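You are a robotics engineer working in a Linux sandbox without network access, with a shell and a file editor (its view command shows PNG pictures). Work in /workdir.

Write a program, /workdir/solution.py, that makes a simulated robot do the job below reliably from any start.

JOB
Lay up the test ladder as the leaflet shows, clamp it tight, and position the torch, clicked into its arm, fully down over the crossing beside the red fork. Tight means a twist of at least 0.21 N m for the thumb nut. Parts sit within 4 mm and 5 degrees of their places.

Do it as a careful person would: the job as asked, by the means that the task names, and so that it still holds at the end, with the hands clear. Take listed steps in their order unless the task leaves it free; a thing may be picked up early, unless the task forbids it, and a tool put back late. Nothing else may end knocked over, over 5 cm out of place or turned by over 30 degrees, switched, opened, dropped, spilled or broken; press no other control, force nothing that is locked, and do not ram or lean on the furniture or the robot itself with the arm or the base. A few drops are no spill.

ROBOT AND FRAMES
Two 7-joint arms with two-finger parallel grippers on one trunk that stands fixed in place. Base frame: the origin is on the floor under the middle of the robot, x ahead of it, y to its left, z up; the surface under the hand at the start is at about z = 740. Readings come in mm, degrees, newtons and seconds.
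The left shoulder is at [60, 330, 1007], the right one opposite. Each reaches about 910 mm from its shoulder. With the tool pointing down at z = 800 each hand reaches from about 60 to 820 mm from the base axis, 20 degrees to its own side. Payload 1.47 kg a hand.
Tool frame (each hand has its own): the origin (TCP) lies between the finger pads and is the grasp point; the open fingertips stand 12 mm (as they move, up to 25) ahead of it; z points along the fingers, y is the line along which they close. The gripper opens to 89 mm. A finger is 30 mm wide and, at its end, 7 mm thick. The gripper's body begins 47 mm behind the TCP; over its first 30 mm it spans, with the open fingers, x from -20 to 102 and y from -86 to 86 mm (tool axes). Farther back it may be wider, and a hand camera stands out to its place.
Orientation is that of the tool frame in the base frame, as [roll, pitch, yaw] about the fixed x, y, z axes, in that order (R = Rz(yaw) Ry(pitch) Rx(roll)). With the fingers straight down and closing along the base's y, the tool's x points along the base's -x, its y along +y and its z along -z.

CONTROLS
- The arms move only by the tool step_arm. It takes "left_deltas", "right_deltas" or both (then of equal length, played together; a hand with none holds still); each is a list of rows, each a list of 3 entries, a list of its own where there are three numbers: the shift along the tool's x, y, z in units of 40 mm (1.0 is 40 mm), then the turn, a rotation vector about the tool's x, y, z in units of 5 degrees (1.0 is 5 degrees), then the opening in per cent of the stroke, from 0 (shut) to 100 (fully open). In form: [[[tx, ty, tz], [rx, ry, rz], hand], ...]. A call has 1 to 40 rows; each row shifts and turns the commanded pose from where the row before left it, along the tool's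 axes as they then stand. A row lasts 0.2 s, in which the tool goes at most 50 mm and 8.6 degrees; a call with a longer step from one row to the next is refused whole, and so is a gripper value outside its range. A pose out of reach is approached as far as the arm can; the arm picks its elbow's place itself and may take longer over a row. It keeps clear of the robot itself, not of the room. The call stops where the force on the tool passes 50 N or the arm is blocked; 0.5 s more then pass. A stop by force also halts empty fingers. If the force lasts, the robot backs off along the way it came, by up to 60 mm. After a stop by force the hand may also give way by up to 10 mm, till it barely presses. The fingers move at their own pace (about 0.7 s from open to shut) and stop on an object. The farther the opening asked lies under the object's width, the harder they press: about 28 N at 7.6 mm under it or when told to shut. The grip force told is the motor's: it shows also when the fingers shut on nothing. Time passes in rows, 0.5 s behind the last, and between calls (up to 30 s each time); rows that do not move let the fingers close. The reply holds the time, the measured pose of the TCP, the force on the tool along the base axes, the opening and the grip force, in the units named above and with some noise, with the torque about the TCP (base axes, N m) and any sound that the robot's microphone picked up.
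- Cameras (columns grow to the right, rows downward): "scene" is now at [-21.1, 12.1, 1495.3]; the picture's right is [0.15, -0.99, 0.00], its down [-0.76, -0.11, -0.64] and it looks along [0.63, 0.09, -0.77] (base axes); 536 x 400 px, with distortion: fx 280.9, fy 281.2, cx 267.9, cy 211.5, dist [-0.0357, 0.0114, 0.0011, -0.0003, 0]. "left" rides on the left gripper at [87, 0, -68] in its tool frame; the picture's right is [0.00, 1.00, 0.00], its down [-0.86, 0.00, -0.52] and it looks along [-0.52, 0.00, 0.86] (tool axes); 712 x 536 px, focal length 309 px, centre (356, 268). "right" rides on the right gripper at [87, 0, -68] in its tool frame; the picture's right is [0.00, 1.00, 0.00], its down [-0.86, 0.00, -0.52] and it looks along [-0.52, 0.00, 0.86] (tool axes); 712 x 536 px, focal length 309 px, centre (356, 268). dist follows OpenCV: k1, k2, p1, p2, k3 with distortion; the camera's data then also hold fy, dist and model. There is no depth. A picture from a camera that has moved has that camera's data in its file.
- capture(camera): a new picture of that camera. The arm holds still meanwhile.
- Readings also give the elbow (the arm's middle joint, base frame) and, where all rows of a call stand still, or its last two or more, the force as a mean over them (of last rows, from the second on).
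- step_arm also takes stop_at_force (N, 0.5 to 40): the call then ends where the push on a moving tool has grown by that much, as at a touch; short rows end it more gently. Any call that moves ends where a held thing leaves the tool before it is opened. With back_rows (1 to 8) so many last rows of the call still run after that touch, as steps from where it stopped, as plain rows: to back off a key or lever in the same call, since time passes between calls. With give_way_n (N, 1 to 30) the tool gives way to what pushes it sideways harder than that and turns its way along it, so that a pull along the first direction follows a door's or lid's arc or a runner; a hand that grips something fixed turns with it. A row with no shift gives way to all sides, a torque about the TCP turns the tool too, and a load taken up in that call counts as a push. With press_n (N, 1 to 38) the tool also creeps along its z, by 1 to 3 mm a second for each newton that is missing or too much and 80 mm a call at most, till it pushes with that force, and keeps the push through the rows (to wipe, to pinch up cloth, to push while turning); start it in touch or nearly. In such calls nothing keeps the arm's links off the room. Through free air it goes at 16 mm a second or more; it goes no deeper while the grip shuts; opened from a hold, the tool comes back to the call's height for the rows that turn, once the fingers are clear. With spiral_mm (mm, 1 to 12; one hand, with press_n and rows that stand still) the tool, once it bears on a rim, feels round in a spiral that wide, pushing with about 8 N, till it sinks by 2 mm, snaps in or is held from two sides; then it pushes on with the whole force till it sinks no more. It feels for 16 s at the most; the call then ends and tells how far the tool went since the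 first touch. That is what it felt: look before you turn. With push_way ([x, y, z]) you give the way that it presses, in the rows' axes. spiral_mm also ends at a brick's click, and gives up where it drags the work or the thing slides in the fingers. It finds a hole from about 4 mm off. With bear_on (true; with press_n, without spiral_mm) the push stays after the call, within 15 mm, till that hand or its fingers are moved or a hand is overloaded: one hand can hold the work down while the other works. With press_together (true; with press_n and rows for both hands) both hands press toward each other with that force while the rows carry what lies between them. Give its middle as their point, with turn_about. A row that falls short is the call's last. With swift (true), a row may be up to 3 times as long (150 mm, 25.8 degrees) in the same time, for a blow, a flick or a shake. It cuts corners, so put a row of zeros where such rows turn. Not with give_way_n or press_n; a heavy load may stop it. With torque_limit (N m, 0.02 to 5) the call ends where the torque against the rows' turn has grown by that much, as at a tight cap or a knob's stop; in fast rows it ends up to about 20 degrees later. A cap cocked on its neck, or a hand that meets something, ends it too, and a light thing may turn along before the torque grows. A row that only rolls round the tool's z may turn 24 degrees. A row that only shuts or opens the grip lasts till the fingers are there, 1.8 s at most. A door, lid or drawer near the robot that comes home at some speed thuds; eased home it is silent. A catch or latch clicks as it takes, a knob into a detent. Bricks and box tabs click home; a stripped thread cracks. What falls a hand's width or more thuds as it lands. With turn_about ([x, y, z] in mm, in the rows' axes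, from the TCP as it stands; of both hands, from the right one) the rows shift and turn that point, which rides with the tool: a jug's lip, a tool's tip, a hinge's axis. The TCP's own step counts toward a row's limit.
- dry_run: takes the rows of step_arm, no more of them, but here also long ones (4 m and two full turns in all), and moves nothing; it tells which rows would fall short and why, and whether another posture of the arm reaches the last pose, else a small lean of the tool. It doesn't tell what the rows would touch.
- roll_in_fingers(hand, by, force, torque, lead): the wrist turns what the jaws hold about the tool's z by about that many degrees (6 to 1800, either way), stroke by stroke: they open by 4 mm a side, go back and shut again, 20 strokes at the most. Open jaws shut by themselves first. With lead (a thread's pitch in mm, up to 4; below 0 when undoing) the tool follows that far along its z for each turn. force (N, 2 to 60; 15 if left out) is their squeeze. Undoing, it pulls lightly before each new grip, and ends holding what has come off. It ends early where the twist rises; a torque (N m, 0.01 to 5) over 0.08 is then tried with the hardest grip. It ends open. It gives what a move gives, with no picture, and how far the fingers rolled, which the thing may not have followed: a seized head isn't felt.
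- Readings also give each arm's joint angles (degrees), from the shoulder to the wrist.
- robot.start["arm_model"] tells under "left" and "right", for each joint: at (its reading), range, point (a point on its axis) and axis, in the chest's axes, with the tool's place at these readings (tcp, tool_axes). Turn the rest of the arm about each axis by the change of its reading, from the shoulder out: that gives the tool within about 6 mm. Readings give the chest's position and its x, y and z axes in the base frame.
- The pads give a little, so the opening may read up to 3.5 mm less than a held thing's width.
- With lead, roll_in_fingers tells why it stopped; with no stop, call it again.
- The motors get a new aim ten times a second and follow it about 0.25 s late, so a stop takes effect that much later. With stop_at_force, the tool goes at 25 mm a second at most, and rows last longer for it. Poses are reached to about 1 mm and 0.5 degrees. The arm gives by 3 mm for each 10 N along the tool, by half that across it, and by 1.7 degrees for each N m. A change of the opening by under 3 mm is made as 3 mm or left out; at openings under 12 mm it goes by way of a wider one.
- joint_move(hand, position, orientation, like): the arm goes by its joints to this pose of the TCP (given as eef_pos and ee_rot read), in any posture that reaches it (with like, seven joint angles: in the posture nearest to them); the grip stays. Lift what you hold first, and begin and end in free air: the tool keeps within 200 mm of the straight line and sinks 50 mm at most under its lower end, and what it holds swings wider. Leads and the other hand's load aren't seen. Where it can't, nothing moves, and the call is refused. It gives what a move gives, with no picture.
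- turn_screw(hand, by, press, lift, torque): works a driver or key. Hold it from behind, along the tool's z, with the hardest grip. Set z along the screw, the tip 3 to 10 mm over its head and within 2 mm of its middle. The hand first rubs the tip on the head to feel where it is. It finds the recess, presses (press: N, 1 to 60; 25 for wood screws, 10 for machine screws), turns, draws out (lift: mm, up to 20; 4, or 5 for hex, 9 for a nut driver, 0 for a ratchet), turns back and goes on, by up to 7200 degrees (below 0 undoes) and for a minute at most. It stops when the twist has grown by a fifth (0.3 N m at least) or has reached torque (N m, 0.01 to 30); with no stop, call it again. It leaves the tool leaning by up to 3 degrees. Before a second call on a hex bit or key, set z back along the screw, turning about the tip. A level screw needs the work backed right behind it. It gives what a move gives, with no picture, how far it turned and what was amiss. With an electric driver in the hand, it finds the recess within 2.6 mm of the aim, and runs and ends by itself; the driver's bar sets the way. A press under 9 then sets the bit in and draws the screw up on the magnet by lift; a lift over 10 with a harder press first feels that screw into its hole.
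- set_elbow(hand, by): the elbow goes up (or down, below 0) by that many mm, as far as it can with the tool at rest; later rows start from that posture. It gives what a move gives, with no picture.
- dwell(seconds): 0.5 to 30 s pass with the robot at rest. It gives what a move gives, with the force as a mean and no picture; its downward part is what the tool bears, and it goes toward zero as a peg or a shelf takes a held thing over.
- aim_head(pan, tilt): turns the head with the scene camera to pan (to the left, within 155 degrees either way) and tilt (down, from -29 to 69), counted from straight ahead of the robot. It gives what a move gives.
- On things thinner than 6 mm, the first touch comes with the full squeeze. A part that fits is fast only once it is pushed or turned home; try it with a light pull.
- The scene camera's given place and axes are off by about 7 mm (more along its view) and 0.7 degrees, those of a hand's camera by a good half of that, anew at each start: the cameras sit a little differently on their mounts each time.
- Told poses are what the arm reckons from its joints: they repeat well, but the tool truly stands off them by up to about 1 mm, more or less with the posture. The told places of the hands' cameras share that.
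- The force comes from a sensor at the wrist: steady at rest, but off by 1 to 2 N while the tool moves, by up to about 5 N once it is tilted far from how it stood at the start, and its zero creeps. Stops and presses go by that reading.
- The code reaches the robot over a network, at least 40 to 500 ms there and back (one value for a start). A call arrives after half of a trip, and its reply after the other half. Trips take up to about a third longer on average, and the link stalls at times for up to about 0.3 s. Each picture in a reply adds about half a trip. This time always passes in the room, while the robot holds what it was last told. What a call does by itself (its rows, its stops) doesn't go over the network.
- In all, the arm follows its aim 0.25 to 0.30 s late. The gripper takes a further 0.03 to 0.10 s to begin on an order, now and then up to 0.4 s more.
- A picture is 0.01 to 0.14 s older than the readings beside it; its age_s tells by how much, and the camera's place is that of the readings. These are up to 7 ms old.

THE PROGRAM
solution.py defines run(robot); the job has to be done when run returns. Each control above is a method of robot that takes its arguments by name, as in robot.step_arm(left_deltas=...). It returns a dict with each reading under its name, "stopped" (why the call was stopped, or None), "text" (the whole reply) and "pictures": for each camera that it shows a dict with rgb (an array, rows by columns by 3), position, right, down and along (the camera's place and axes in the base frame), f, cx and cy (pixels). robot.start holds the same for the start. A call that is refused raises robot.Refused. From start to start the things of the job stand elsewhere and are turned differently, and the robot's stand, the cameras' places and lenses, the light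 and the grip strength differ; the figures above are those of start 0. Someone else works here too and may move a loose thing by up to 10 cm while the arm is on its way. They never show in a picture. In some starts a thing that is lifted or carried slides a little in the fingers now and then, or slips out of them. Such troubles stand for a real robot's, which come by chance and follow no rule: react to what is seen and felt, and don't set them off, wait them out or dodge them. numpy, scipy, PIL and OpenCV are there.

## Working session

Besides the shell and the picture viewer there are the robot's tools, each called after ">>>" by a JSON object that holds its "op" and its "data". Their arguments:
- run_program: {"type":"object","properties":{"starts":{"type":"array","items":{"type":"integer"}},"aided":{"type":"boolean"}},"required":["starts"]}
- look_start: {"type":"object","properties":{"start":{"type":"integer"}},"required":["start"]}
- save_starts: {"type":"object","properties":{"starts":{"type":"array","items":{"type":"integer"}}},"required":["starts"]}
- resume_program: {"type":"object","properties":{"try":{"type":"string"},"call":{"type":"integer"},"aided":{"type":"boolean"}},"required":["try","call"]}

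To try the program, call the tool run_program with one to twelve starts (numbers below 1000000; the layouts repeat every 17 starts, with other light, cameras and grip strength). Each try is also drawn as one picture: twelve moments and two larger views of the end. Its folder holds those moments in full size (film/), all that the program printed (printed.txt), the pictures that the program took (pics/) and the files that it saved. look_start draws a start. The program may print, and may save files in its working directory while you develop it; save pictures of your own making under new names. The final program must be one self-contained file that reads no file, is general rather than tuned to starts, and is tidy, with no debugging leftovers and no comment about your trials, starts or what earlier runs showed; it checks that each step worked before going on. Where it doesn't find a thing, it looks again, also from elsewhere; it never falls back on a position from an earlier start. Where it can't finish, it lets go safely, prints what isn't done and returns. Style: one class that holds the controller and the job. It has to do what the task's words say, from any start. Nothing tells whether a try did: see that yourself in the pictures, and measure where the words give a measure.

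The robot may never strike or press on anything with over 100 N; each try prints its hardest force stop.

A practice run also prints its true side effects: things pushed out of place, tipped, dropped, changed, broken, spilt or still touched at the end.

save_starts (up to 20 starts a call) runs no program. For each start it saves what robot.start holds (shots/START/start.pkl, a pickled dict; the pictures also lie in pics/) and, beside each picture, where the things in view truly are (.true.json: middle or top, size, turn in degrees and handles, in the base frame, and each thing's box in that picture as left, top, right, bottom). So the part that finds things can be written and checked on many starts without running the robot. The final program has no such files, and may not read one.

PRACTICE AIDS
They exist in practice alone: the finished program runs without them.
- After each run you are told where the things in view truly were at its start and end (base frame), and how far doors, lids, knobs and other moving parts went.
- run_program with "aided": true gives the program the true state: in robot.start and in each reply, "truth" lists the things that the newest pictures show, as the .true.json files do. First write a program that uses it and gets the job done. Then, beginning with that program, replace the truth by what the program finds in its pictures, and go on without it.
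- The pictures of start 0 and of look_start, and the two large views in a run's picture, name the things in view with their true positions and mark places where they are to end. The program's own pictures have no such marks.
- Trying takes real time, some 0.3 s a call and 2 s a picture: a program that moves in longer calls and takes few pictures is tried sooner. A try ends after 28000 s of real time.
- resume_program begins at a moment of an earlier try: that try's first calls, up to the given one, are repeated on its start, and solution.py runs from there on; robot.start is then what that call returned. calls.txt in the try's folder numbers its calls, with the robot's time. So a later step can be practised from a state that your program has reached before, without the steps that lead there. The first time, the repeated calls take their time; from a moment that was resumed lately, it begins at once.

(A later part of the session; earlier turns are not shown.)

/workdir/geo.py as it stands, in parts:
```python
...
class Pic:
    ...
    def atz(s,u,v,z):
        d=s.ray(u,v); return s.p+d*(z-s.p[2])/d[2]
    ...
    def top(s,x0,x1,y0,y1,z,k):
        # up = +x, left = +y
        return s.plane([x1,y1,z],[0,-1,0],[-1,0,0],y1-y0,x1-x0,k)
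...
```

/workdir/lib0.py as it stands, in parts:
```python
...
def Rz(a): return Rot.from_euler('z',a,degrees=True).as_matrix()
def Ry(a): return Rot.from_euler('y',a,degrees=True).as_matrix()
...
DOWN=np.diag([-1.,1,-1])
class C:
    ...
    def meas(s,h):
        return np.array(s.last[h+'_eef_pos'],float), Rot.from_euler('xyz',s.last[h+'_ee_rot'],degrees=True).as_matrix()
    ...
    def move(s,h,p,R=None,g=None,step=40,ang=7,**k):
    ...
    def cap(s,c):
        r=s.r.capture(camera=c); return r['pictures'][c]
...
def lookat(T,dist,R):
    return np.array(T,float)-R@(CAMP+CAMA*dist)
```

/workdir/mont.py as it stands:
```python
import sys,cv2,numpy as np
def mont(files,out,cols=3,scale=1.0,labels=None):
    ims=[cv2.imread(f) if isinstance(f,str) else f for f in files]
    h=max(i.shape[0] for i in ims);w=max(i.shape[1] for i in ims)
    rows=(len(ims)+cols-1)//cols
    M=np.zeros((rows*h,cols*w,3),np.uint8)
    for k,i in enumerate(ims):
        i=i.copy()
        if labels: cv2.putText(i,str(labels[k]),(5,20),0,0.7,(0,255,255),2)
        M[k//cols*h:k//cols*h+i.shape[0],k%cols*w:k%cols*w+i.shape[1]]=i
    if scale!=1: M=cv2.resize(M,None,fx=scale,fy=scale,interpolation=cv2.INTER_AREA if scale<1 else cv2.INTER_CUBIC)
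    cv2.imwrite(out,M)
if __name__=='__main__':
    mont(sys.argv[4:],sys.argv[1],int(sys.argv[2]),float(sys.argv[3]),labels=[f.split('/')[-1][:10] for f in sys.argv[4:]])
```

>>> {"op": "run_program", "data": {"starts": [8]}}

```text
start 8: the program ran to its end; ended at 119 s after 74 calls; force stops 0; side effects: none; picture: runs/005_start8/film.png
truly, at the start (base frame, mm): locating pin middle [600.0, 17.0, 763.0], turned 33.0 degrees; locating pin middle [649.0, -233.0, 763.0], turned 124.0 degrees; locating pin middle [669.0, -22.0, 763.0], turned -120.0 degrees; locating pin middle [635.0, 75.0, 765.0], turned -90.0 degrees; long curved bar middle [523.0, 465.0, 754.0], turned -178.0 degrees; short curved bar middle [490.0, 358.0, 759.0], turned 0.0 degrees; ladder rung middle [341.0, -394.0, 756.0], turned 1.0 degrees; ladder rung middle [372.0, -373.0, 756.0], turned 1.0 degrees; ladder rung middle [412.0, -382.0, 756.0], turned 8.0 degrees; ladder rung middle [453.0, -390.0, 756.0], turned 0.0 degrees; ladder rung middle [494.0, -377.0, 756.0], turned -1.0 degrees; ladder rung middle [533.0, -383.0, 756.0], turned 1.0 degrees; ladder rung middle [663.0, -390.0, 744.0], turned 23.0 degrees; clamp strap middle [490.0, 296.0, 757.0], turned 0.0 degrees; thumb nut middle [498.0, 19.0, 768.0], turned 71.0 degrees; thumb nut middle [709.0, -178.0, 748.0], turned -82.0 degrees
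truly, at the end (base frame, mm): locating pin middle [600.0, 17.0, 763.0], turned 33.0 degrees; locating pin middle [649.0, -233.0, 763.0], turned 124.0 degrees; locating pin middle [669.0, -22.0, 763.0], turned -120.0 degrees; locating pin middle [635.0, 75.0, 765.0], turned -90.0 degrees; long curved bar middle [523.0, 465.0, 754.0], turned -178.0 degrees; short curved bar middle [490.0, 358.0, 759.0], turned 0.0 degrees; ladder rung middle [341.0, -394.0, 756.0], turned 1.0 degrees; ladder rung middle [372.0, -373.0, 756.0], turned 1.0 degrees; ladder rung middle [412.0, -382.0, 756.0], turned 8.0 degrees; ladder rung middle [453.0, -390.0, 756.0], turned 0.0 degrees; ladder rung middle [494.0, -377.0, 756.0], turned -1.0 degrees; ladder rung middle [533.0, -383.0, 756.0], turned 1.0 degrees; ladder rung middle [663.0, -390.0, 744.0], turned 23.0 degrees; clamp strap middle [490.0, 296.0, 757.0], turned 0.0 degrees; thumb nut middle [498.0, 19.0, 768.0], turned 71.0 degrees; thumb nut middle [709.0, -178.0, 748.0], turned -82.0 degrees
.3] gap 88.9 t 55.5
right -> [ 373.1 -257.   950.6] err [0.2 0.5 0.8] 0.2 F [0.0, -0.4, 1.3] gap 88.9 t 58.4
right -> [ 373.3 -256.5 1050. ] err [-0.3  0.2  0.5] 0.0 F [-0.1, -0.3, 1.4] gap 88.9 t 60.5
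right -> [ 491.8 -401.1 1050. ] err [-26.8  32.8   0.9] 13.7 F [-0.2, -0.1, 0.4] gap 88.9 t 63.2
right -> [ 491.8 -401.1  999. ] err [-26.7  32.7  51.7] 13.7 F [-0.5, 0.1, 0.5] gap 88.9 t 64.3
right -> [ 465.1 -368.4 1050.7] err [ 0.  -0.1  0.1] 0.1 F [-0.3, -0.1, 0.6] gap 88.9 t 65.8
right -> [ 575.  -448.5 1050. ] err [-109.8   80.4    0.8] 44.0 F [-0.3, 0.0, 0.5] gap 88.9 t 66.9
right -> [ 575.  -448.5  967.7] err [-108.7   80.1   82.9] 44.1 F [-0.3, -0.2, 0.5] gap 88.9 t 68.0
right -> [ 466.3 -368.4 1050.6] err [0. 0. 0.] 0.0 F [-0.2, -0.2, 0.7] gap 88.9 t 69.6
right -> [ 575.  -351.  1071.6] err [-107.8  -16.   -19.5] 50.0 F [-0.3, -0.1, 0.5] gap 88.9 t 70.7
right -> [ 575.  -351.  1071.6] err [-106.8  -15.1  -18.5] 49.5 F [-0.3, 0.1, 0.2] gap 88.9 t 71.8
right -> [ 468.2 -366.1 1053.1] err [-0.1  0.1  0. ] 0.0 F [-0.5, 0.0, 0.4] gap 88.9 t 73.3
right -> [ 522.7 -257.  1084.4] err [ 0.1  0.  -0.7] 0.5 F [0.3, -0.5, -0.2] gap 88.9 t 75.9
right -> [ 522.7 -257.  1084.4] err [-0.4 -0.2  0.2] 0.1 F [-0.3, 0.0, -0.3] gap 88.9 t 77.0
right -> [ 522.3 -257.2 1084.6] err [ 0.1  0.  -0.1] 0.0 F [-0.3, -0.2, -0.3] gap 88.9 t 78.6
right -> [ 515.2 -153.4 1050. ] err [0.6 0.  0.2] 0.4 F [-0.3, 0.1, -0.3] gap 88.9 t 81.5
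right -> [ 515.2 -153.4 1036.7] err [-0.7  1.1 -0.2] 0.6 F [-0.1, 1.1, 0.2] gap 88.9 t 82.6
right -> [ 514.5 -152.3 1050. ] err [ 0.6 -0.6 -0.2] 0.5 F [-0.1, 0.2, 0.2] gap 88.9 t 84.1
right -> [ 400 -400 1100] err [-0.4 -0.5  0.6] 0.5 F [-0.3, 0.4, 0.5] gap 88.9 t 86.8
left -> [504.9  23.  989.7] err [0.1 1.1 0.5] 0.1 F [0.3, -0.2, 0.7] gap 88.9 t 90.3
left -> [406.4  23.  974.5] err [-0.6  0.1 -0.4] 0.2 F [-0.1, 0.6, -0.1] gap 88.9 t 93.2
left -> [477.4   1.1 988.8] err [ 0.9 -0.  -0.1] 0.2 F [0.0, 0.1, 0.6] gap 88.9 t 96.4
left -> [477.4  44.9 988.8] err [ 0.2 -0.1 -0.7] 0.3 F [-0.2, 0.2, 0.5] gap 88.9 t 101.5
left -> [490.    8.1 989.7] err [-8.1 21.  -2.2] 17.9 F [-0.4, 0.2, 0.5] gap 88.9 t 104.2
left -> [504.9 373.  989.7] err [ 2.5 -0.5 -1.1] 0.4 F [0.4, -0.2, 0.6] gap 88.9 t 108.5
left -> [406.4 373.  974.5] err [0.2 0.8 0.5] 0.2 F [-0.4, 0.0, 0.2] gap 88.9 t 111.5
left -> [688.1  23.  959.9] err [-65.   81.9   3.5] 5.7 F [0.2, 0.2, 0.2] gap 88.9 t 115.1
left -> [541.4 -97.  974.1] err [-0.3 -0.4  0.8] 0.4 F [-1.1, 0.4, 0.2] gap 88.9 t 117.9
```

```bash
cd /workdir; head -24 runs/005_start8/printed.txt | cut -c1-120; ls runs/005_start8/pics/*.png | xargs -n1 basename | tr '\n' ' '; python3 -c "
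import cv2,glob
from mont import *
fs=sorted(glob.glob('runs/005_start8/pics/*right.png'))[1:]
L=[f[-13:-10] for f in fs]
r=lambda f:cv2.rotate(cv2.imread(f),cv2.ROTATE_180)
mont([r(f) for f in (fs[0],fs[1],fs[5],fs[7])],'v/a.png',2,1,[L[i] for i in (0,1,5,7)])
k=(10,11,12,13,16,17)
mont([r(fs[i]) for i in k],'v/b.png',3,0.9,[L[i] for i in k])
"
```

```text
left -> [ 400  350 1100] err [-0.4 -1.4  0.1] 0.0 F [-0.2, 0.0, 0.0] gap 88.9 t 3.5
right -> [504.9  23.  989.7] err [-0.3  1.  -1. ] 0.3 F [0.0, 0.3, -1.1] gap 88.9 t 6.3
right -> [406.4  23.  974.5] err [ 0.9 -1.4  0.6] 0.4 F [0.5, 0.0, 0.2] gap 88.9 t 8.6
right -> [477.4   1.1 988.8] err [-1.   1.4 -0.6] 0.3 F [0.3, 0.0, -0.4] gap 88.9 t 12.6
right -> [477.4  44.9 988.8] err [-0.3  0.   0.3] 0.4 F [0.0, -0.2, -0.6] gap 88.9 t 17.6
right -> [490.   37.9 989.7] err [-2.7  0.   0.4] 27.4 F [0.9, 0.0, -0.3] gap 88.9 t 23.6
right -> [516.6 123.  880.3] err [-21.7 -66.6  81.9] 46.6 F [1.0, -1.0, -0.6] gap 88.9 t 25.5
right -> [516.6  23.  880.3] err [-0.3  2.   0.6] 0.3 F [0.6, -0.1, -0.8] gap 88.9 t 28.5
right -> [516.6 -77.  880.3] err [ 0.1 -0.5 -0.6] 0.4 F [0.4, -0.1, -0.6] gap 88.9 t 30.5
right -> [463.3 -77.  880.3] err [ 0.3 -0.5 -0.7] 0.1 F [0.2, 0.3, -0.2] gap 88.9 t 33.4
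right -> [463.3 123.  880.3] err [ 0.2 -0.6 -0.4] 0.3 F [0.1, 0.0, 0.0] gap 88.9 t 36.7
right -> [ 450 -150 1080] err [1.3 1.7 0.8] 0.5 F [0.2, 0.1, -0.2] gap 88.9 t 40.6
right -> [ 451.3 -148.3 1080.8] err [ 0.3 -1.1  0.1] 0.0 F [-0.1, 0.2, -0.2] gap 88.9 t 42.5
right -> [ 598.  -257.  1058.5] err [-13.5   8.8   1.1] 2.4 F [0.4, -0.1, -0.7] gap 88.9 t 44.7
right -> [ 598.  -257.  1058.5] err [-13.1   7.8   1.3] 2.2 F [0.6, 0.1, -0.7] gap 88.9 t 45.8
right -> [ 584.9 -249.2 1059.8] err [ 0.  -0.4  0.2] 0.1 F [0.1, 0.0, -0.8] gap 88.9 t 47.4
right -> [ 423.1 -257.  1050. ] err [ 0.1  0.1 -0.1] 0.3 F [-0.1, 0.2, 0.6] gap 88.9 t 50.6
right -> [ 423.1 -257.  1012.9] err [0.1 0.9 0.4] 0.5 F [-0.2, 0.3, 0.8] gap 88.9 t 51.7
right -> [ 423.2 -256.1 1050. ] err [-0.4 -0.6 -0.6] 0.1 F [0.1, 0.1, 0.7] gap 88.9 t 54.0
right -> [ 373.1 -257.  1050. ] err [ 0.3 -0.8 -0.4] 0.3 F [0.0, 0.0, 1.3] gap 88.9 t 55.5
right -> [ 373.1 -257.   950.6] err [0.2 0.5 0.8] 0.2 F [0.0, -0.4, 1.3] gap 88.9 t 58.4
right -> [ 373.3 -256.5 1050. ] err [-0.3  0.2  0.5] 0.0 F [-0.1, -0.3, 1.4] gap 88.9 t 60.5
right -> [ 491.8 -401.1 1050. ] err [-26.8  32.8   0.9] 13.7 F [-0.2, -0.1, 0.4] gap 88.9 t 63.2
right -> [ 491.8 -401.1  999. ] err [-26.7  32.7  51.7] 13.7 F [-0.5, 0.1, 0.5] gap 88.9 t 64.3
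000_left.png 000_right.png 000_scene.png 004_right.png 006_right.png 009_right.png 011_right.png 015_right.png 017_right.png 019_right.png 022_right.png 024_right.png 027_right.png 034_right.png 039_right.png 044_right.png 049_right.png 053_right.png 058_right.png 063_right.png 068_right.png 073_left.png 076_left.png 078_left.png 081_left.png 083_left.png 086_left.png 088_left.png 091_left.png 093_left.png 
```

View /workdir/v/a.png

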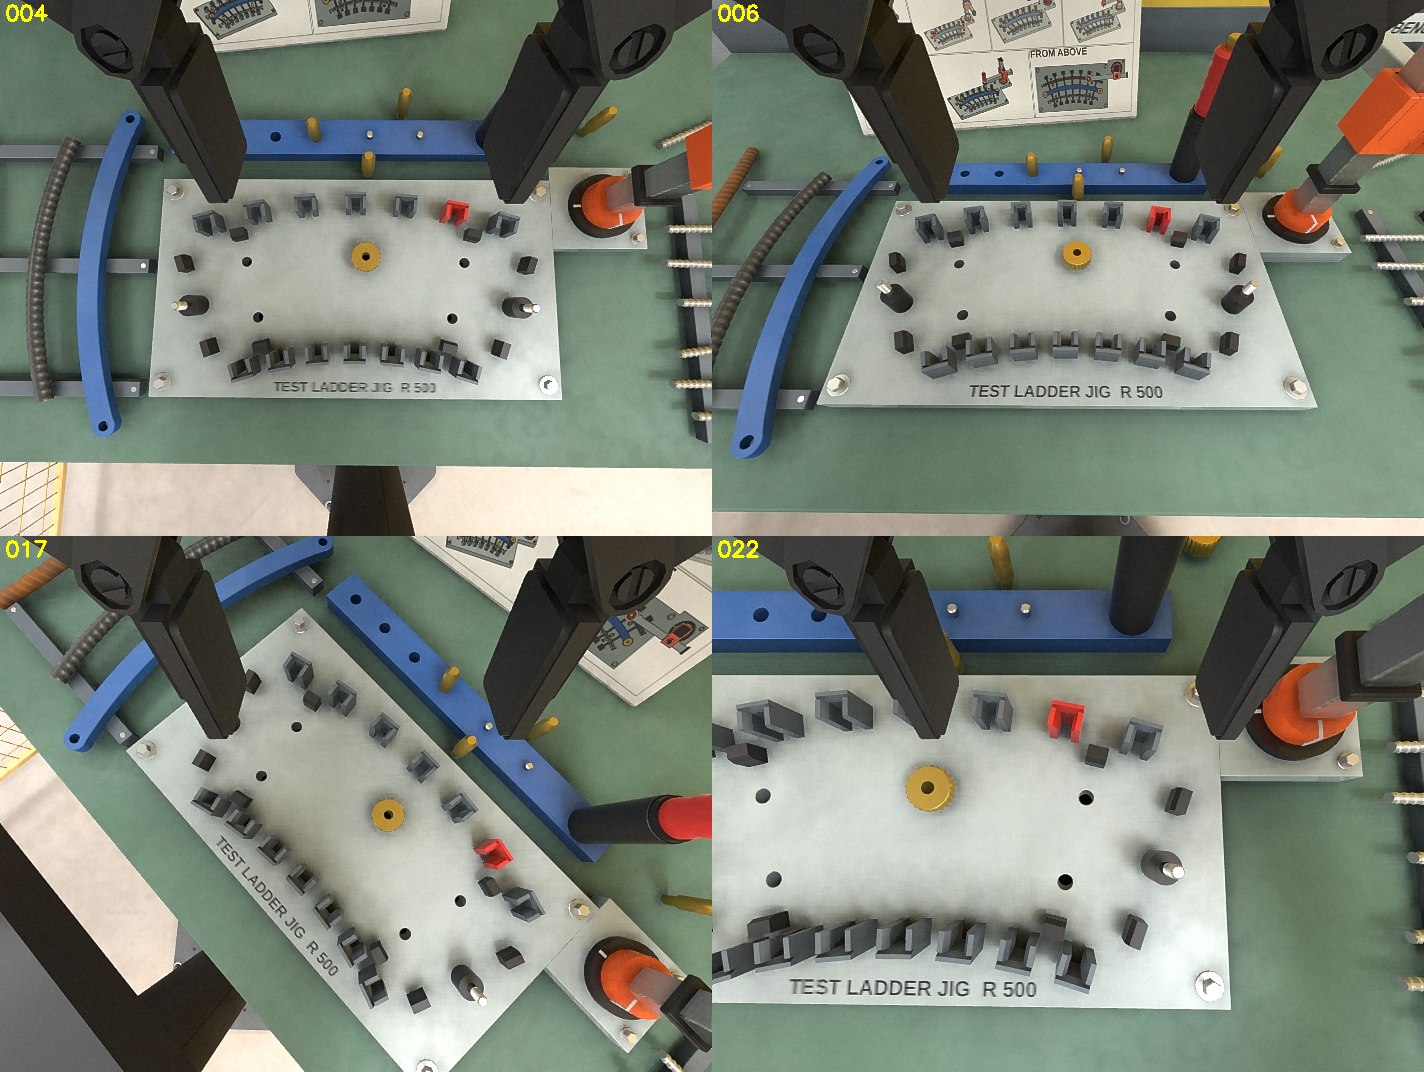

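View /workdir/v/b.png

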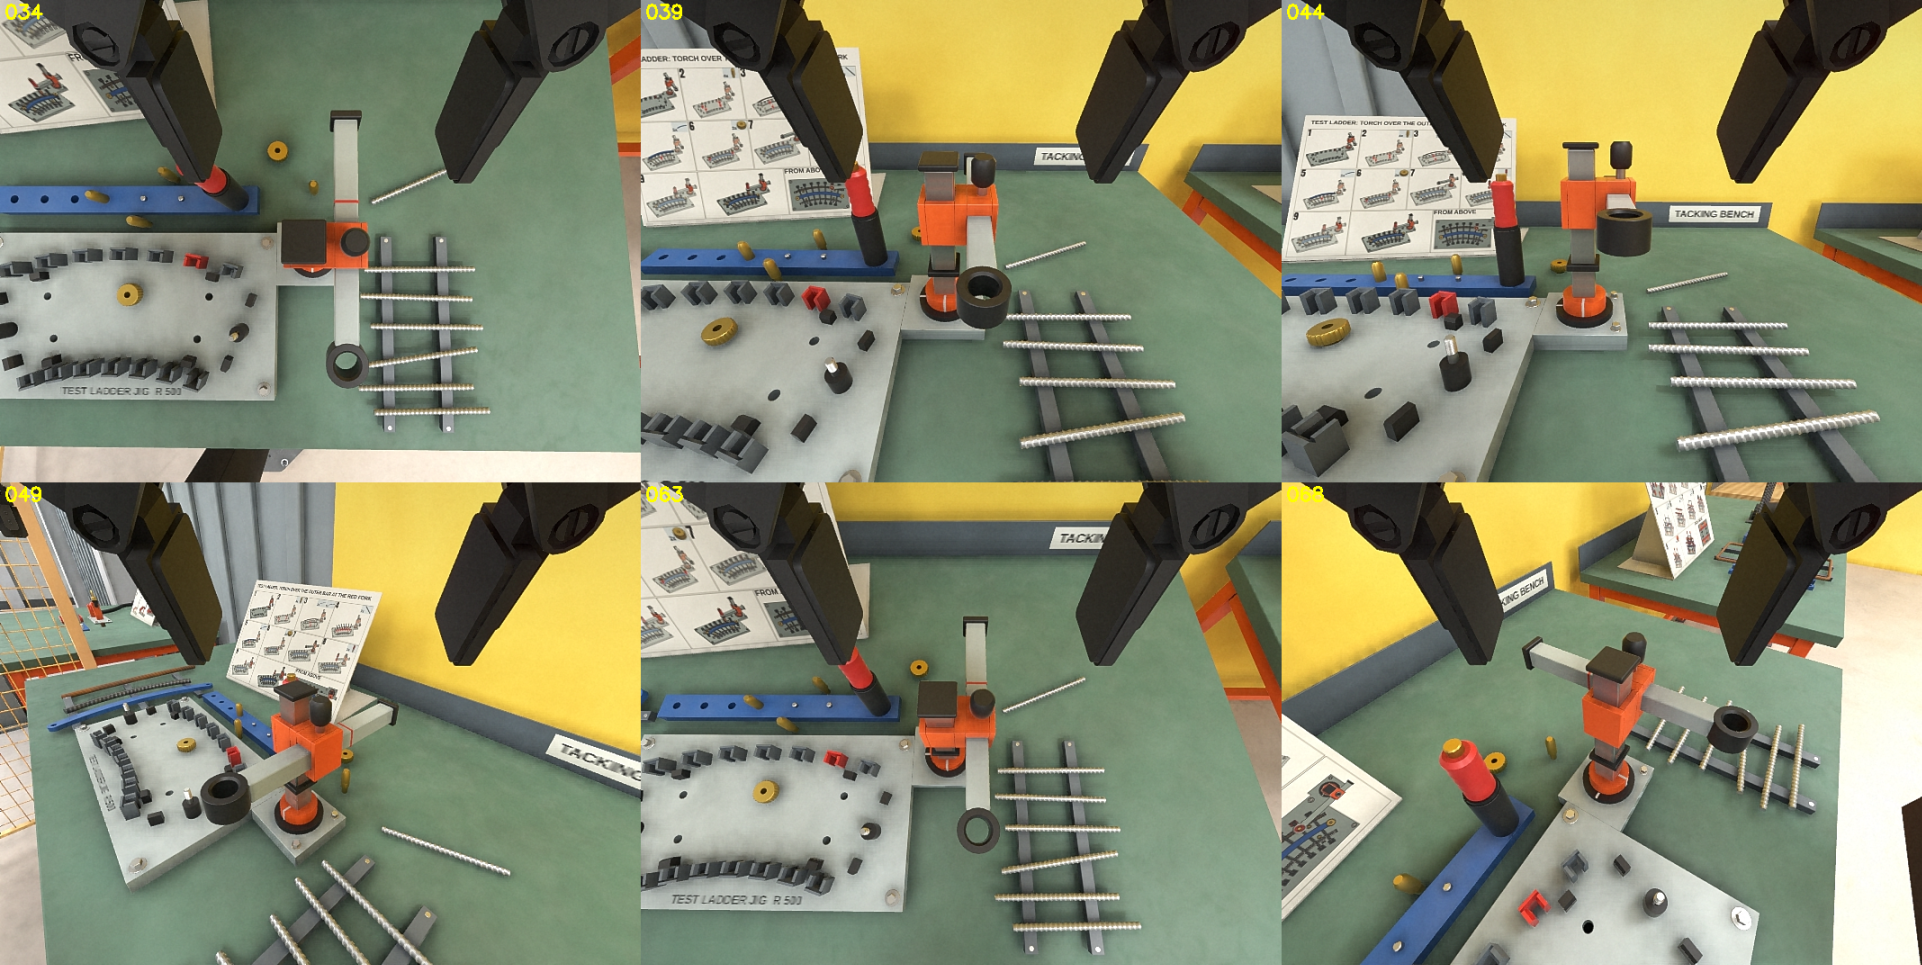

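```bash
cd /workdir; cat > cal1.py <<'E'
from geo import *
import glob,pickle
from scipy.optimize import least_squares
from scipy.spatial.transform import Rotation as Rot
fs=sorted(glob.glob('runs/005_start8/pics/*right.png'))[1:]
P=[Pic(f) for f in fs]
p=P[0]
init=[p.atz(711-u,535-v,760) for u,v in ((247,261),(258,317),(464,263),(452,318))]
print(np.round(init,1))
def hole(p,X):
    k=4;w=14
    im=p.top(X[0]-w,X[0]+w,X[1]-w,X[1]+w,760,k).astype(float).mean(2)
    bg=np.percentile(im,70)
    if bg<100: return None
    m=(im<bg*0.62).astype(np.uint8)
    n,l,st,ce=cv2.connectedComponentsWithStats(m)
    for i in range(1,n):
        a=st[i,4]/k/k
        if 60<a<120 and abs(st[i,2]-st[i,3])<6 and st[i,2]<13*k:
            Y=np.array([X[0]+w-ce[i,1]/k,X[1]+w-ce[i,0]/k,760]); return p.proj(Y),2*np.sqrt(a/np.pi)
obs=[]
for i,p in enumerate(P):
    for j,X in enumerate(init):
        r=hole(p,X)
        if r is not None: obs.append((i,j,r[0])); 
print(len(obs))
def proj(p,x,X):
    R=Rot.from_rotvec(x[3:6],degrees=True).as_matrix()@p.R
    q=R@(X-(p.p+p.R.T@x[:3])); return q[:2]/q[2]*p.f+p.c
def res(x):
    return np.concatenate([proj(P[i],x,np.r_[x[6+2*j:8+2*j],x[14]])-uv for i,j,uv in obs]+[x[:3]/30])
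s=least_squares(res,np.r_[np.zeros(6),np.array(init)[:,:2].ravel(),760],loss='soft_l1',f_scale=0.5)
print(np.round(s.x,2)); r=s.fun[:-3].reshape(-1,2)
for i in range(len(P)): print(fs[i][-13:-10],[list(np.round(r[k],1).tolist()) for k,o in enumerate(obs) if o[0]==i])
pickle.dump(s.x,open('cal8.pkl','wb'))
E
python3 cal1.py
```

```text
[[497.4 138.6 760. ]
 [438.3 125.  760. ]
 [495.1 -93.3 760. ]
 [437.  -78.5 760. ]]
62
[ 1.9900e+00  1.5000e-01  3.5400e+00 -1.3000e-01 -4.3000e-01  1.1000e-01
  4.9583e+02  1.4322e+02  4.3760e+02  1.2922e+02  4.9530e+02 -8.6770e+01
  4.3716e+02 -7.2190e+01  7.5916e+02]
004 [[0.2, -0.5], [0.2, -0.5], [0.7, -0.0], [0.8, 0.1]]
006 [[0.4, -0.6], [0.5, -0.7], [0.6, -0.2], [0.7, -0.3]]
009 [[0.5, 0.3], [0.5, 0.2], [0.3, 0.1], [0.2, 0.2]]
011 [[0.2, -0.3], [0.3, -0.3], [0.5, 0.0], [0.4, -0.0]]
015 [[0.3, 0.0], [0.3, 0.0], [0.3, 0.1], [0.2, 0.1]]
017 [[0.5, -0.4], [0.5, -0.4], [0.5, -0.2], [0.5, -0.0]]
019 [[-0.3, 0.2], [-0.3, 0.1], [-0.6, 0.5], [-0.3, 0.3]]
022 [[0.1, 0.3], [0.2, 0.2], [0.0, 0.4], [0.1, 0.4]]
024 [[-0.8, 0.1], [-0.8, 0.1], [-0.4, -0.0], [-0.1, -0.2]]
027 [[-0.8, 0.2], [-0.7, 0.1], [-1.2, 0.1], [-0.9, -0.2]]
034 [[0.1, -0.3], [0.1, -0.3], [0.3, -0.1], [0.3, -0.0]]
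039 [[-0.4, -0.3], [-0.4, -0.3]]
044 [[-0.9, -0.1], [-1.4, -0.1]]
049 [[-0.2, 0.5], [-0.2, 0.4], [-0.1, 0.1]]
053 [[-0.1, 0.2], [-0.4, 0.3], [-0.1, -0.2]]
058 [[-0.2, 0.4], [-0.2, 0.4], [-0.0, -0.0]]
063 [[-0.0, -0.0], [0.0, 0.0], [0.2, 0.1], [0.3, 0.1]]
068 [[0.1, -0.9]]
```

```bash
cd /workdir; cat >> cal1.py <<'E'
x=s.x
H=np.array([[0,115,760],[-58.2,100.7,760],[0,-115,760],[-58.2,-100.7,760.]])
yaw=np.arctan2(-(x[6]-x[10]+x[8]-x[12]),(x[7]-x[11]+x[9]-x[13]))
o=np.array([(x[6]+x[10])/2,(x[7]+x[11])/2,x[14]-760]); print(o,np.degrees(yaw))
Rj=Rot.from_euler('z',yaw).as_matrix()
out={}
for i,p in enumerate(P):
    p.p=p.p+p.R.T@x[:3]; p.R=Rot.from_rotvec(x[3:6],degrees=True).as_matrix()@p.R
    p.p=Rj.T@(p.p-o); p.R=p.R@Rj
    ob=[o_ for o_ in obs if o_[0]==i]
    p0=p.p.copy()
    def rr(d):
        p.p=p0+d
        return np.concatenate([p.proj(H[j])-uv for _,j,uv in ob]+[d*0.2])
    d=least_squares(rr,np.zeros(3)).x; rr(d)
    out[fs[i][-13:-10]]=p
pickle.dump(out,open('views8.pkl','wb'))
E
python3 cal1.py | tail -1; cat > g2.py <<'E'
from geo import *
import pickle
from mont import mont
V=pickle.load(open('views8.pkl','rb'))
def grid(im,x0,x1,y0,y1,k,step=10,lab=2):
    im=im.copy(); ov=im.copy()
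    for x in range(int(np.ceil(x0/step))*step,int(x1)+1,step):
        r=int(round((x1-x)*k)); cv2.line(ov,(0,r),(im.shape[1],r),(255,0,255),1)
    for y in range(int(np.ceil(y0/step))*step,int(y1)+1,step):
        c=int(round((y1-y)*k)); cv2.line(ov,(c,0),(c,im.shape[0]),(255,0,255),1)
    im=cv2.addWeighted(im,0.75,ov,0.25,0)
    for x in range(int(np.ceil(x0/step/lab))*step*lab,int(x1)+1,step*lab): cv2.putText(im,str(x),(2,int((x1-x)*k)+4),0,0.4,(0,255,255),1)
    for y in range(int(np.ceil(y0/step/lab))*step*lab,int(y1)+1,step*lab): cv2.putText(im,str(y),(int((y1-y)*k)-12,im.shape[0]-4),0,0.4,(0,255,255),1)
    return im
def gam(im,g=0.6): return (255*(im/255.)**g).astype(np.uint8)
def top(v,x0,x1,y0,y1,z,k,**kw): return grid(gam(V[v].top(x0,x1,y0,y1,z,k)),x0,x1,y0,y1,k,**kw)
E
python3 -c "
from g2 import *
cv2.imwrite('v/a.png',top('004',-160,190,-350,240,760,2.8))
"
```

```text
[495.56682409  28.22702197  -0.83610283] -0.12903122790716723
```

View /workdir/v/a.png

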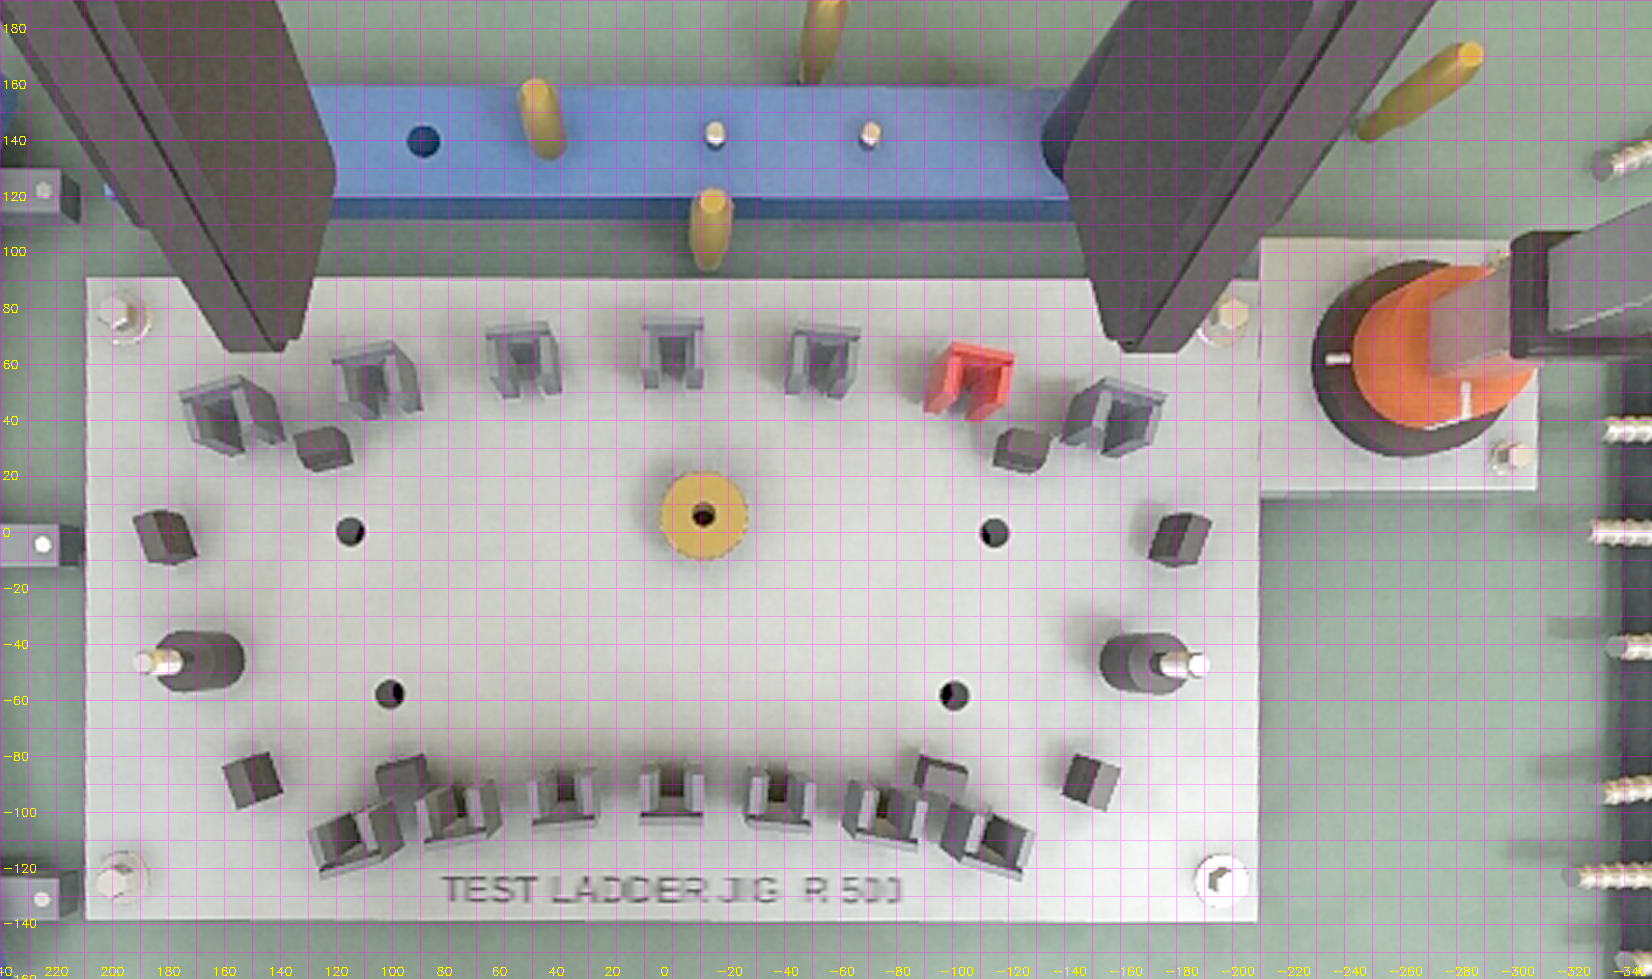

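```bash
cd /workdir; cat > solution.py <<'E'
import sys; sys.path.insert(0,'/workdir')
from lib0 import *
def run(robot):
    c=C(robot)
    O=np.array([495.6,28.2,760])
    c.move('left',[400,400,1050],DOWN)
    h='right'
    r=robot.dry_run(right_deltas=[[[0,0,0],[0,0,-18],100],[[-20,0,0],[0,0,0],100]]); print({k:v for k,v in r.items() if k not in('pictures','truth')})
    r=robot.dry_run(right_deltas=[[[0,0,1],[0,0,18],100],[[-1,0,0],[0,0,0],100]]); print({k:v for k,v in r.items() if k not in('pictures','truth')})
    R=Rz(-20)@DOWN
    c.move(h,O+[-35,-30,100],R)
    for i in range(2):
        c.last=robot.dwell(seconds=0.5); print(c.last['right_eef_pos'],c.last['right_ee_rot'])
    for i in range(2):
        c.last=robot.step_arm(right_deltas=[[[0,0,0],[0,0,0],100]]); print(c.last['right_eef_pos'],c.last['right_ee_rot'])
    for i in range(3): c.move(h,O+[-35,-30,100],R)
    R=DOWN
    for g in (100,70,45,30,16,0):
        c.move(h,O+[-35,-30,35],R,g=g)
        c.last=robot.step_arm(right_deltas=[[[0,0,0],[0,0,0],g]]*4)
        c.cap(h)
        c.last=robot.step_arm(right_deltas=[[[0,0,1.5/40],[0,0,0],g]]*20,stop_at_force=4)
        print(g,c.last['stopped'],c.last['right_eef_pos'],c.last['right_ft_force'],c.last['right_finger_gap'])
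        c.move(h,O+[-35,-30,35],R)
    print(c.last['text'])
    c.move(h,O+[-35,-30,120],R,g=100)
    for yaw,pitch,d,T in ((0,0,150,[60,-50,20]),(0,20,150,[60,-50,20]),(-70,0,150,[50,-130,20]),(-90,-15,170,[-50,-150,20]),(-90,15,150,[-70,-150,20]),(-180,0,150,[-90,-30,20]),(-130,0,160,[-90,-100,20]),(0,-20,170,[0,-10,10]),(0,-20,170,[120,0,20])):
        R=Rz(yaw)@Ry(pitch)@DOWN
        p=lookat(O+T,d,R); p[2]=max(p[2],835)
        c.move(h,[*c.meas(h)[0][:2],880])
        c.move(h,[*p[:2],880],R)
        c.move(h,p,R); c.last=robot.dwell(seconds=0.5); c.cap(h)
    # gripper seen from the other hand
    c.move(h,[400,-100,950],DOWN)
    c.move('left',[420,300,1000],Rz(90)@DOWN)
    RL=Rz(90)@Ry(0)@DOWN
    r=robot.joint_move(hand='left',position=[420,170,1030],orientation=list(Rot.from_matrix(Rz(-90)@Ry(-55)@DOWN).as_euler('xyz',degrees=True))); c.last=r; print(r['text'])
    for yaw,g in ((0,100),(0,16),(-90,100),(-90,45),(-90,16),(-90,0),(-180,16)):
        c.move(h,[400,-150,900],Rz(yaw)@DOWN,g=g); c.last=robot.step_arm(right_deltas=[[[0,0,0],[0,0,0],g]]*4); print(c.last['right_eef_pos'],c.last['right_ee_rot'],c.last['right_finger_gap']); c.cap('left')
E
```

```text
(no output)
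```

>>> {"op": "run_program", "data": {"starts": [8]}}

```text
start 8: the program ran to its end; ended at 164 s after 111 calls; force stops 0; side effects: none; picture: runs/006_start8/film.png
truly, at the start (base frame, mm): locating pin middle [600.0, 17.0, 763.0], turned 33.0 degrees; locating pin middle [649.0, -233.0, 763.0], turned 124.0 degrees; locating pin middle [669.0, -22.0, 763.0], turned -120.0 degrees; locating pin middle [635.0, 75.0, 765.0], turned -90.0 degrees; long curved bar middle [523.0, 465.0, 754.0], turned -178.0 degrees; short curved bar middle [490.0, 358.0, 759.0], turned 0.0 degrees; ladder rung middle [341.0, -394.0, 756.0], turned 1.0 degrees; ladder rung middle [372.0, -373.0, 756.0], turned 1.0 degrees; ladder rung middle [412.0, -382.0, 756.0], turned 8.0 degrees; ladder rung middle [453.0, -390.0, 756.0], turned 0.0 degrees; ladder rung middle [494.0, -377.0, 756.0], turned -1.0 degrees; ladder rung middle [533.0, -383.0, 756.0], turned 1.0 degrees; ladder rung middle [663.0, -390.0, 744.0], turned 23.0 degrees; clamp strap middle [490.0, 296.0, 757.0], turned 0.0 degrees; thumb nut middle [498.0, 19.0, 768.0], turned 71.0 degrees; thumb nut middle [709.0, -178.0, 748.0], turned -82.0 degrees
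truly, at the end (base frame, mm): locating pin middle [600.0, 17.0, 763.0], turned 33.0 degrees; locating pin middle [649.0, -233.0, 763.0], turned 124.0 degrees; locating pin middle [669.0, -22.0, 763.0], turned -120.0 degrees; long curved bar middle [523.0, 465.0, 754.0], turned -178.0 degrees; short curved bar middle [490.0, 358.0, 759.0], turned 0.0 degrees; ladder rung middle [341.0, -394.0, 756.0], turned 1.0 degrees; ladder rung middle [372.0, -373.0, 756.0], turned 1.0 degrees; ladder rung middle [412.0, -382.0, 756.0], turned 8.0 degrees; ladder rung middle [453.0, -390.0, 756.0], turned 0.0 degrees; ladder rung middle [494.0, -377.0, 756.0], turned -1.0 degrees; ladder rung middle [533.0, -383.0, 756.0], turned 1.0 degrees; ladder rung middle [663.0, -390.0, 744.0], turned 23.0 degrees; clamp strap middle [490.0, 296.0, 757.0], turned 0.0 degrees; thumb nut middle [498.0, 19.0, 768.0], turned 71.0 degrees; thumb nut middle [709.0, -178.0, 748.0], turned -82.0 degrees; tacking torch middle [635.0, -120.0, 837.0], turned -90.0 degrees
.  -0.1] 0.2 F [-0.3, -0.1, 0.4] gap 88.9 t 105.7
right -> [402.8 -75.1 849. ] err [-1.   0.8  0.8] 0.4 F [-0.2, 0.2, 0.2] gap 88.9 t 106.8
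right -> [401.8 -74.4 880. ] err [ 0.1 -0.1 -0.7] 0.2 F [0.0, -0.2, 0.2] gap 88.9 t 109.6
right -> [468.3  18.2 880. ] err [-0.4  0.6  0.2] 0.5 F [0.0, 0.3, 0.8] gap 88.9 t 114.3
right -> [468.3  18.2 842.5] err [ 0.4 -0.6 -0.3] 0.4 F [0.1, 0.0, 0.8] gap 88.9 t 115.5
right -> [468.7  17.4 880. ] err [-0.1  0.5 -0.3] 0.1 F [-0.1, 0.1, 1.0] gap 88.9 t 118.3
right -> [588.3  28.2 880. ] err [ 0.3  0.3 -0.8] 0.4 F [-0.8, -0.3, 0.5] gap 88.9 t 120.0
right -> [588.3  28.2 852.5] err [ 0.1 -0.3  1.9] 0.3 F [-0.1, 0.5, 0.5] gap 88.9 t 121.9
right -> [ 400 -100  950] err [ 0.4 -0.8  0.2] 0.4 F [-0.4, 0.3, 0.1] gap 88.9 t 125.9
left -> [ 420  300 1000] err [-0.4  1.   0.4] 0.1 F [-0.4, 0.2, 0.1] gap 88.9 t 130.2
time: 134.0
left_eef_pos: [420.2, 170.2, 1030.4]
left_ee_rot: [180.0, 54.9, 90.0]
left_ft_force: [0.3, -0.1, -0.3]
left_ft_torque: [-0.03, 0.01, -0.04]
left_finger_gap: 88.9
left_finger_force: 0.1
left_joint angles: [-11.2, -18.6, 6.0, 137.8, 58.3, 78.5, 62.1]
left_elbow: [18.0, 315.9, 1300.8]
right_eef_pos: [400.5, -100.9, 950.6]
right_ee_rot: [-179.9, 0.1, -179.7]
right_ft_force: [0.0, 0.1, 0.2]
right_ft_torque: [-0.02, -0.02, -0.01]
right_finger_gap: 88.9
right_finger_force: 0.1
right_joint angles: [89.1, -16.8, -51.5, 130.3, -15.1, 61.1, -134.1]
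right_elbow: [100.1, -384.0, 1297.0]
chest position: [-0.0, 0.0, 1007.1]
chest axes: [[1.0, 0.0, 0.0], [0.0, 1.0, 0.0], [0.0, 0.0, 1.0]]
head pan, tilt: [3.7, 53.4]
right -> [ 400 -150  900] err [0.  0.4 0.3] 0.4 F [-0.1, 0.0, 0.6] gap 88.9 t 135.2
[400.0, -149.6, 900.3] [180.0, -0.3, 179.9] 88.9
right -> [ 400 -150  900] err [-0.3  0.  -1.2] 0.2 F [0.0, 0.0, 0.3] gap 14.4 t 139.9
[399.7, -150.0, 898.8] [-179.9, 0.1, 179.9] 14.4
right -> [ 400 -150  900] err [-0.7  0.1  0.1] 0.1 F [0.1, 0.3, 0.0] gap 88.9 t 145.4
[399.3, -149.9, 900.2] [180.0, 0.1, 90.0] 88.9
right -> [ 400 -150  900] err [ 0.5 -0.1  0.3] 0.4 F [0.2, 0.2, 0.1] gap 40.3 t 149.1
[400.5, -150.1, 900.3] [-180.0, -0.4, 90.0] 40.3
right -> [ 400 -150  900] err [-0.7  0.2 -0.8] 0.1 F [0.3, 0.6, 0.0] gap 14.4 t 152.3
[399.3, -149.8, 899.2] [180.0, 0.1, 90.0] 14.4
right -> [ 400 -150  900] err [0.4 0.2 0.5] 0.1 F [0.1, 0.0, 0.0] gap 0.0 t 155.7
[400.4, -149.8, 900.5] [180.0, 0.1, 90.0] 0.0
right -> [ 400 -150  900] err [0.2 0.  0.6] 0.2 F [0.0, 0.1, 0.3] gap 14.0 t 161.3
[400.1, -150.1, 900.6] [-179.9, 0.1, 0.2] 14.0
```

```bash
cd /workdir; head -62 runs/006_start8/printed.txt | grep -v "^left_\|^chest\|^head" | cut -c1-900; ls runs/006_start8/pics/*.png | xargs -n1 basename | tr '\n' ' '; python3 -c "
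import cv2,glob
from mont import *
from g2 import gam
fs=sorted(glob.glob('runs/006_start8/pics/*right.png'))[1:]
L=[f[-13:-10] for f in fs]
r=lambda f:gam(cv2.rotate(cv2.imread(f),cv2.ROTATE_180),0.7)
k=(6,8,9,10,11,13)
mont([r(fs[i]) for i in k],'v/a.png',3,0.9,[L[i] for i in k])
fs=sorted(glob.glob('runs/006_start8/pics/*left.png'))[1:]
mont([r(f) for f in fs[1:]],'v/b.png',3,0.8)
"
```

```text
left -> [ 400  400 1050] err [ 0.  -1.   0.2] 0.0 F [-0.2, 0.2, 0.0] gap 88.9 t 3.7
{'stopped': None, 'text': 'right hand would fall short: row 2 (row 2: joint 1, 7 at its end (1 is at the shoulder); short by 487.0 mm and 0.0 degrees; no clear posture reaches the last pose from here)', 'right hand would fall short': 'row 2 (row 2: joint 1, 7 at its end (1 is at the shoulder); short by 487.0 mm and 0.0 degrees; no clear posture reaches the last pose from here)'}
{'stopped': None, 'text': 'every row is in reach', 'every row is in reach': ''}
right -> [460.6  -1.8 860. ] err [-0.2  0.9 -0.4] 0.4 F [-0.2, 0.0, -0.1] gap 88.9 t 7.3
[460.7, -1.1, 860.0] [180.0, -0.3, 160.3]
[460.7, -1.1, 860.0] [180.0, -0.2, 160.3]
[460.7, -1.1, 860.0] [180.0, -0.2, 160.3]
[460.7, -1.1, 860.0] [180.0, -0.2, 160.3]
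right -> [460.6  -1.8 860. ] err [-0.2 -0.3  0.3] 0.3 F [0.2, 0.3, -0.1] gap 88.9 t 13.2
right -> [460.6  -1.8 860. ] err [ 0.  -0.3  0.1] 0.4 F [0.1, 0.2, 0.1] gap 88.9 t 14.2
right -> [460.6  -1.8 860. ] err [-0.1  0.9  0.1] 0.6 F [0.0, 0.4, 0.2] gap 88.9 t 15.2
right -> [460.6  -1.8 795. ] err [ 0.5 -0.4 -0.8] 0.5 F [0.1, 0.0, 0.3] gap 88.9 t 16.7
100 stopped in row 17 (right hand): the force on the tool changed by as much as was asked; the commanded pose now lies on the row's line, as far along as the tool got [460.8, -1.7, 772.5] [-0.3, 0.0, 0.5] 88.9
right -> [460.6  -1.8 795. ] err [-0.9 -0.4 -0.2] 0.3 F [-0.2, 0.2, -0.3] gap 88.9 t 24.1
right -> [460.6  -1.8 795. ] err [ 0.9 -0.3  0. ] 0.2 F [-0.2, 0.3, 0.2] gap 61.9 t 25.1
70 stopped in row 12 (right hand): the force on the tool changed by as much as was asked; the commanded pose now lies on the row's line, as far along as the tool got [461.6, -2.1, 781.1] [-0.2, 0.1, 0.7] 61.9
right -> [460.6  -1.8 795. ] err [-0.6 -0.2 -0.6] 0.4 F [0.0, 0.2, -0.1] gap 61.9 t 31.5
right -> [460.6  -1.8 795. ] err [0.1 0.6 0.7] 0.3 F [0.2, 0.4, -0.1] gap 40.0 t 33.1
45 stopped in row 10 (right hand): the force on the tool changed by as much as was asked; the commanded pose now lies on the row's line, as far along as the tool got [460.4, -0.8, 784.4] [0.2, 0.0, 0.5] 40.0
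right -> [460.6  -1.8 795. ] err [ 0.1 -1.3  0. ] 0.1 F [-0.2, 0.7, -0.2] gap 40.0 t 39.1
right -> [460.6  -1.8 795. ] err [0.5 1.1 0.5] 0.1 F [-0.1, 0.2, -0.4] gap 26.6 t 40.1
30 stopped in row 9 (right hand): the force on the tool changed by as much as was asked; the commanded pose now lies on the row's line, as far along as the tool got [460.9, -1.1, 785.3] [-0.1, 0.0, 0.3] 26.6
right -> [460.6  -1.8 795. ] err [-0.3 -0.4 -0.8] 0.1 F [-0.1, 0.3, 0.3] gap 26.6 t 45.9
right -> [460.6  -1.8 795. ] err [0.2 0.4 0.3] 0.4 F [0.1, 0.2, 0.0] gap 14.0 t 47.5
16 stopped in row 9 (right hand): the force on the tool changed by as much as was asked; the commanded pose now lies on the row's line, as far along as the tool got [461.1, -1.3, 785.5] [-0.1, 0.1, 0.6] 14.0
right -> [460.6  -1.8 795. ] err [-0.2 -0.2  0.2] 0.1 F [-0.1, 0.4, 0.0] gap 14.0 t 53.5
right -> [460.6  -1.8 795. ] err [-0.5  0.1 -0.1] 0.1 F [-0.1, 0.3, 0.0] gap 0.0 t 55.1
0 stopped in row 9 (right hand): the force on the tool changed by as much as was asked; the commanded pose now lies on the row's line, as far along as the tool got [460.7, -1.8, 784.6] [0.0, 0.1, 0.4] 0.0
right -> [460.6  -1.8 795. ] err [-0.3 -0.5 -0.2] 0.3 F [-0.1, 0.3, 0.1] gap 0.0 t 60.9
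time: 60.9
right_eef_pos: [460.3, -2.3, 794.8]
right_ee_rot: [179.7, -0.1, -180.0]
right_ft_force: [-0.1, 0.3, 0.1]
right_ft_torque: [-0.06, 0.0, -0.01]
right_finger_gap: 0.0
right_finger_force: 23.1
right_joint angles: [74.6, 28.6, -37.4, 116.4, 25.7, 42.9, -158.5]
right_elbow: [138.0, -167.9, 1244.0]
right joints allow a turn about the tool's z of: [360.0, -30.0]
right -> [460.6  -1.8 880. ] err [-0.1  0.5  0.6] 0.5 F [0.0, 0.0, 0.2] gap 88.9 t 62.3
right -> [460.5  -1.3 880. ] err [ 0.1 -0.1 -1. ] 0.1 F [0.2, 0.0, 0.1] gap 88.9 t 63.3
right -> [565.1 -21.8 880. ] err [-0.4  0.8  0.5] 0.3 F [0.0, 0.4, 0.1] gap 88.9 t 65.7
right -> [565.1 -21.8 840.4] err [-0.2 -0.7  0.2] 0.1 F [0.0, -0.2, -0.2] gap 88.9 t 66.9
right -> [564.6 -22.  880. ] err [ 0.1  0.1 -0.9] 0.0 F [-0.1, 0.3, -0.1] gap 88.9 t 70.6
right -> [585.1 -21.8 880. ] err [ 0.4 -0.8 -0.6] 0.5 F [0.3, 0.2, -0.9] gap 88.9 t 72.2
right -> [585.1 -21.8 835. ] err [0.5 0.1 0.2] 0.2 F [0.3, -0.3, -0.4] gap 88.9 t 73.5
right -> [585.6 -21.8 880. ] err [-0.5  0.  -0.4] 0.1 F [0.4, -0.1, -0.9] gap 88.9 t 76.5
right -> [ 548.8 -110.7  880. ] err [ 0.3 -0.1 -0.3] 0.6 F [-0.1, 0.2, -0.1] gap 88.9 t 79.5
right -> [ 548.8 -110.7  840.4] err [0.9 0.1 1.3] 0.4 F [0.1, -0.2, 0.2] gap 88.9 t 80.6
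right -> [ 549.3 -110.3  880. ] err [-0.3 -0.2 -0.8] 0.1 F [-0.4, 0.5, -0.1] gap 88.9 t 83.5
right -> [ 445.6 -100.9  880. ] err [ 0.3 -0.   0.2] 0.3 F [0.5, 0.5, -0.2] gap 88.9 t 85.4
000_left.png 000_right.png 000_scene.png 017_right.png 023_right.png 029_right.png 035_right.png 041_right.png 047_right.png 057_right.png 063_right.png 069_right.png 075_right.png 081_right.png 087_right.png 093_right.png 099_right.png 105_right.png 112_left.png 116_left.png 120_left.png 123_left.png 127_left.png 130_left.png 134_left.png 
```

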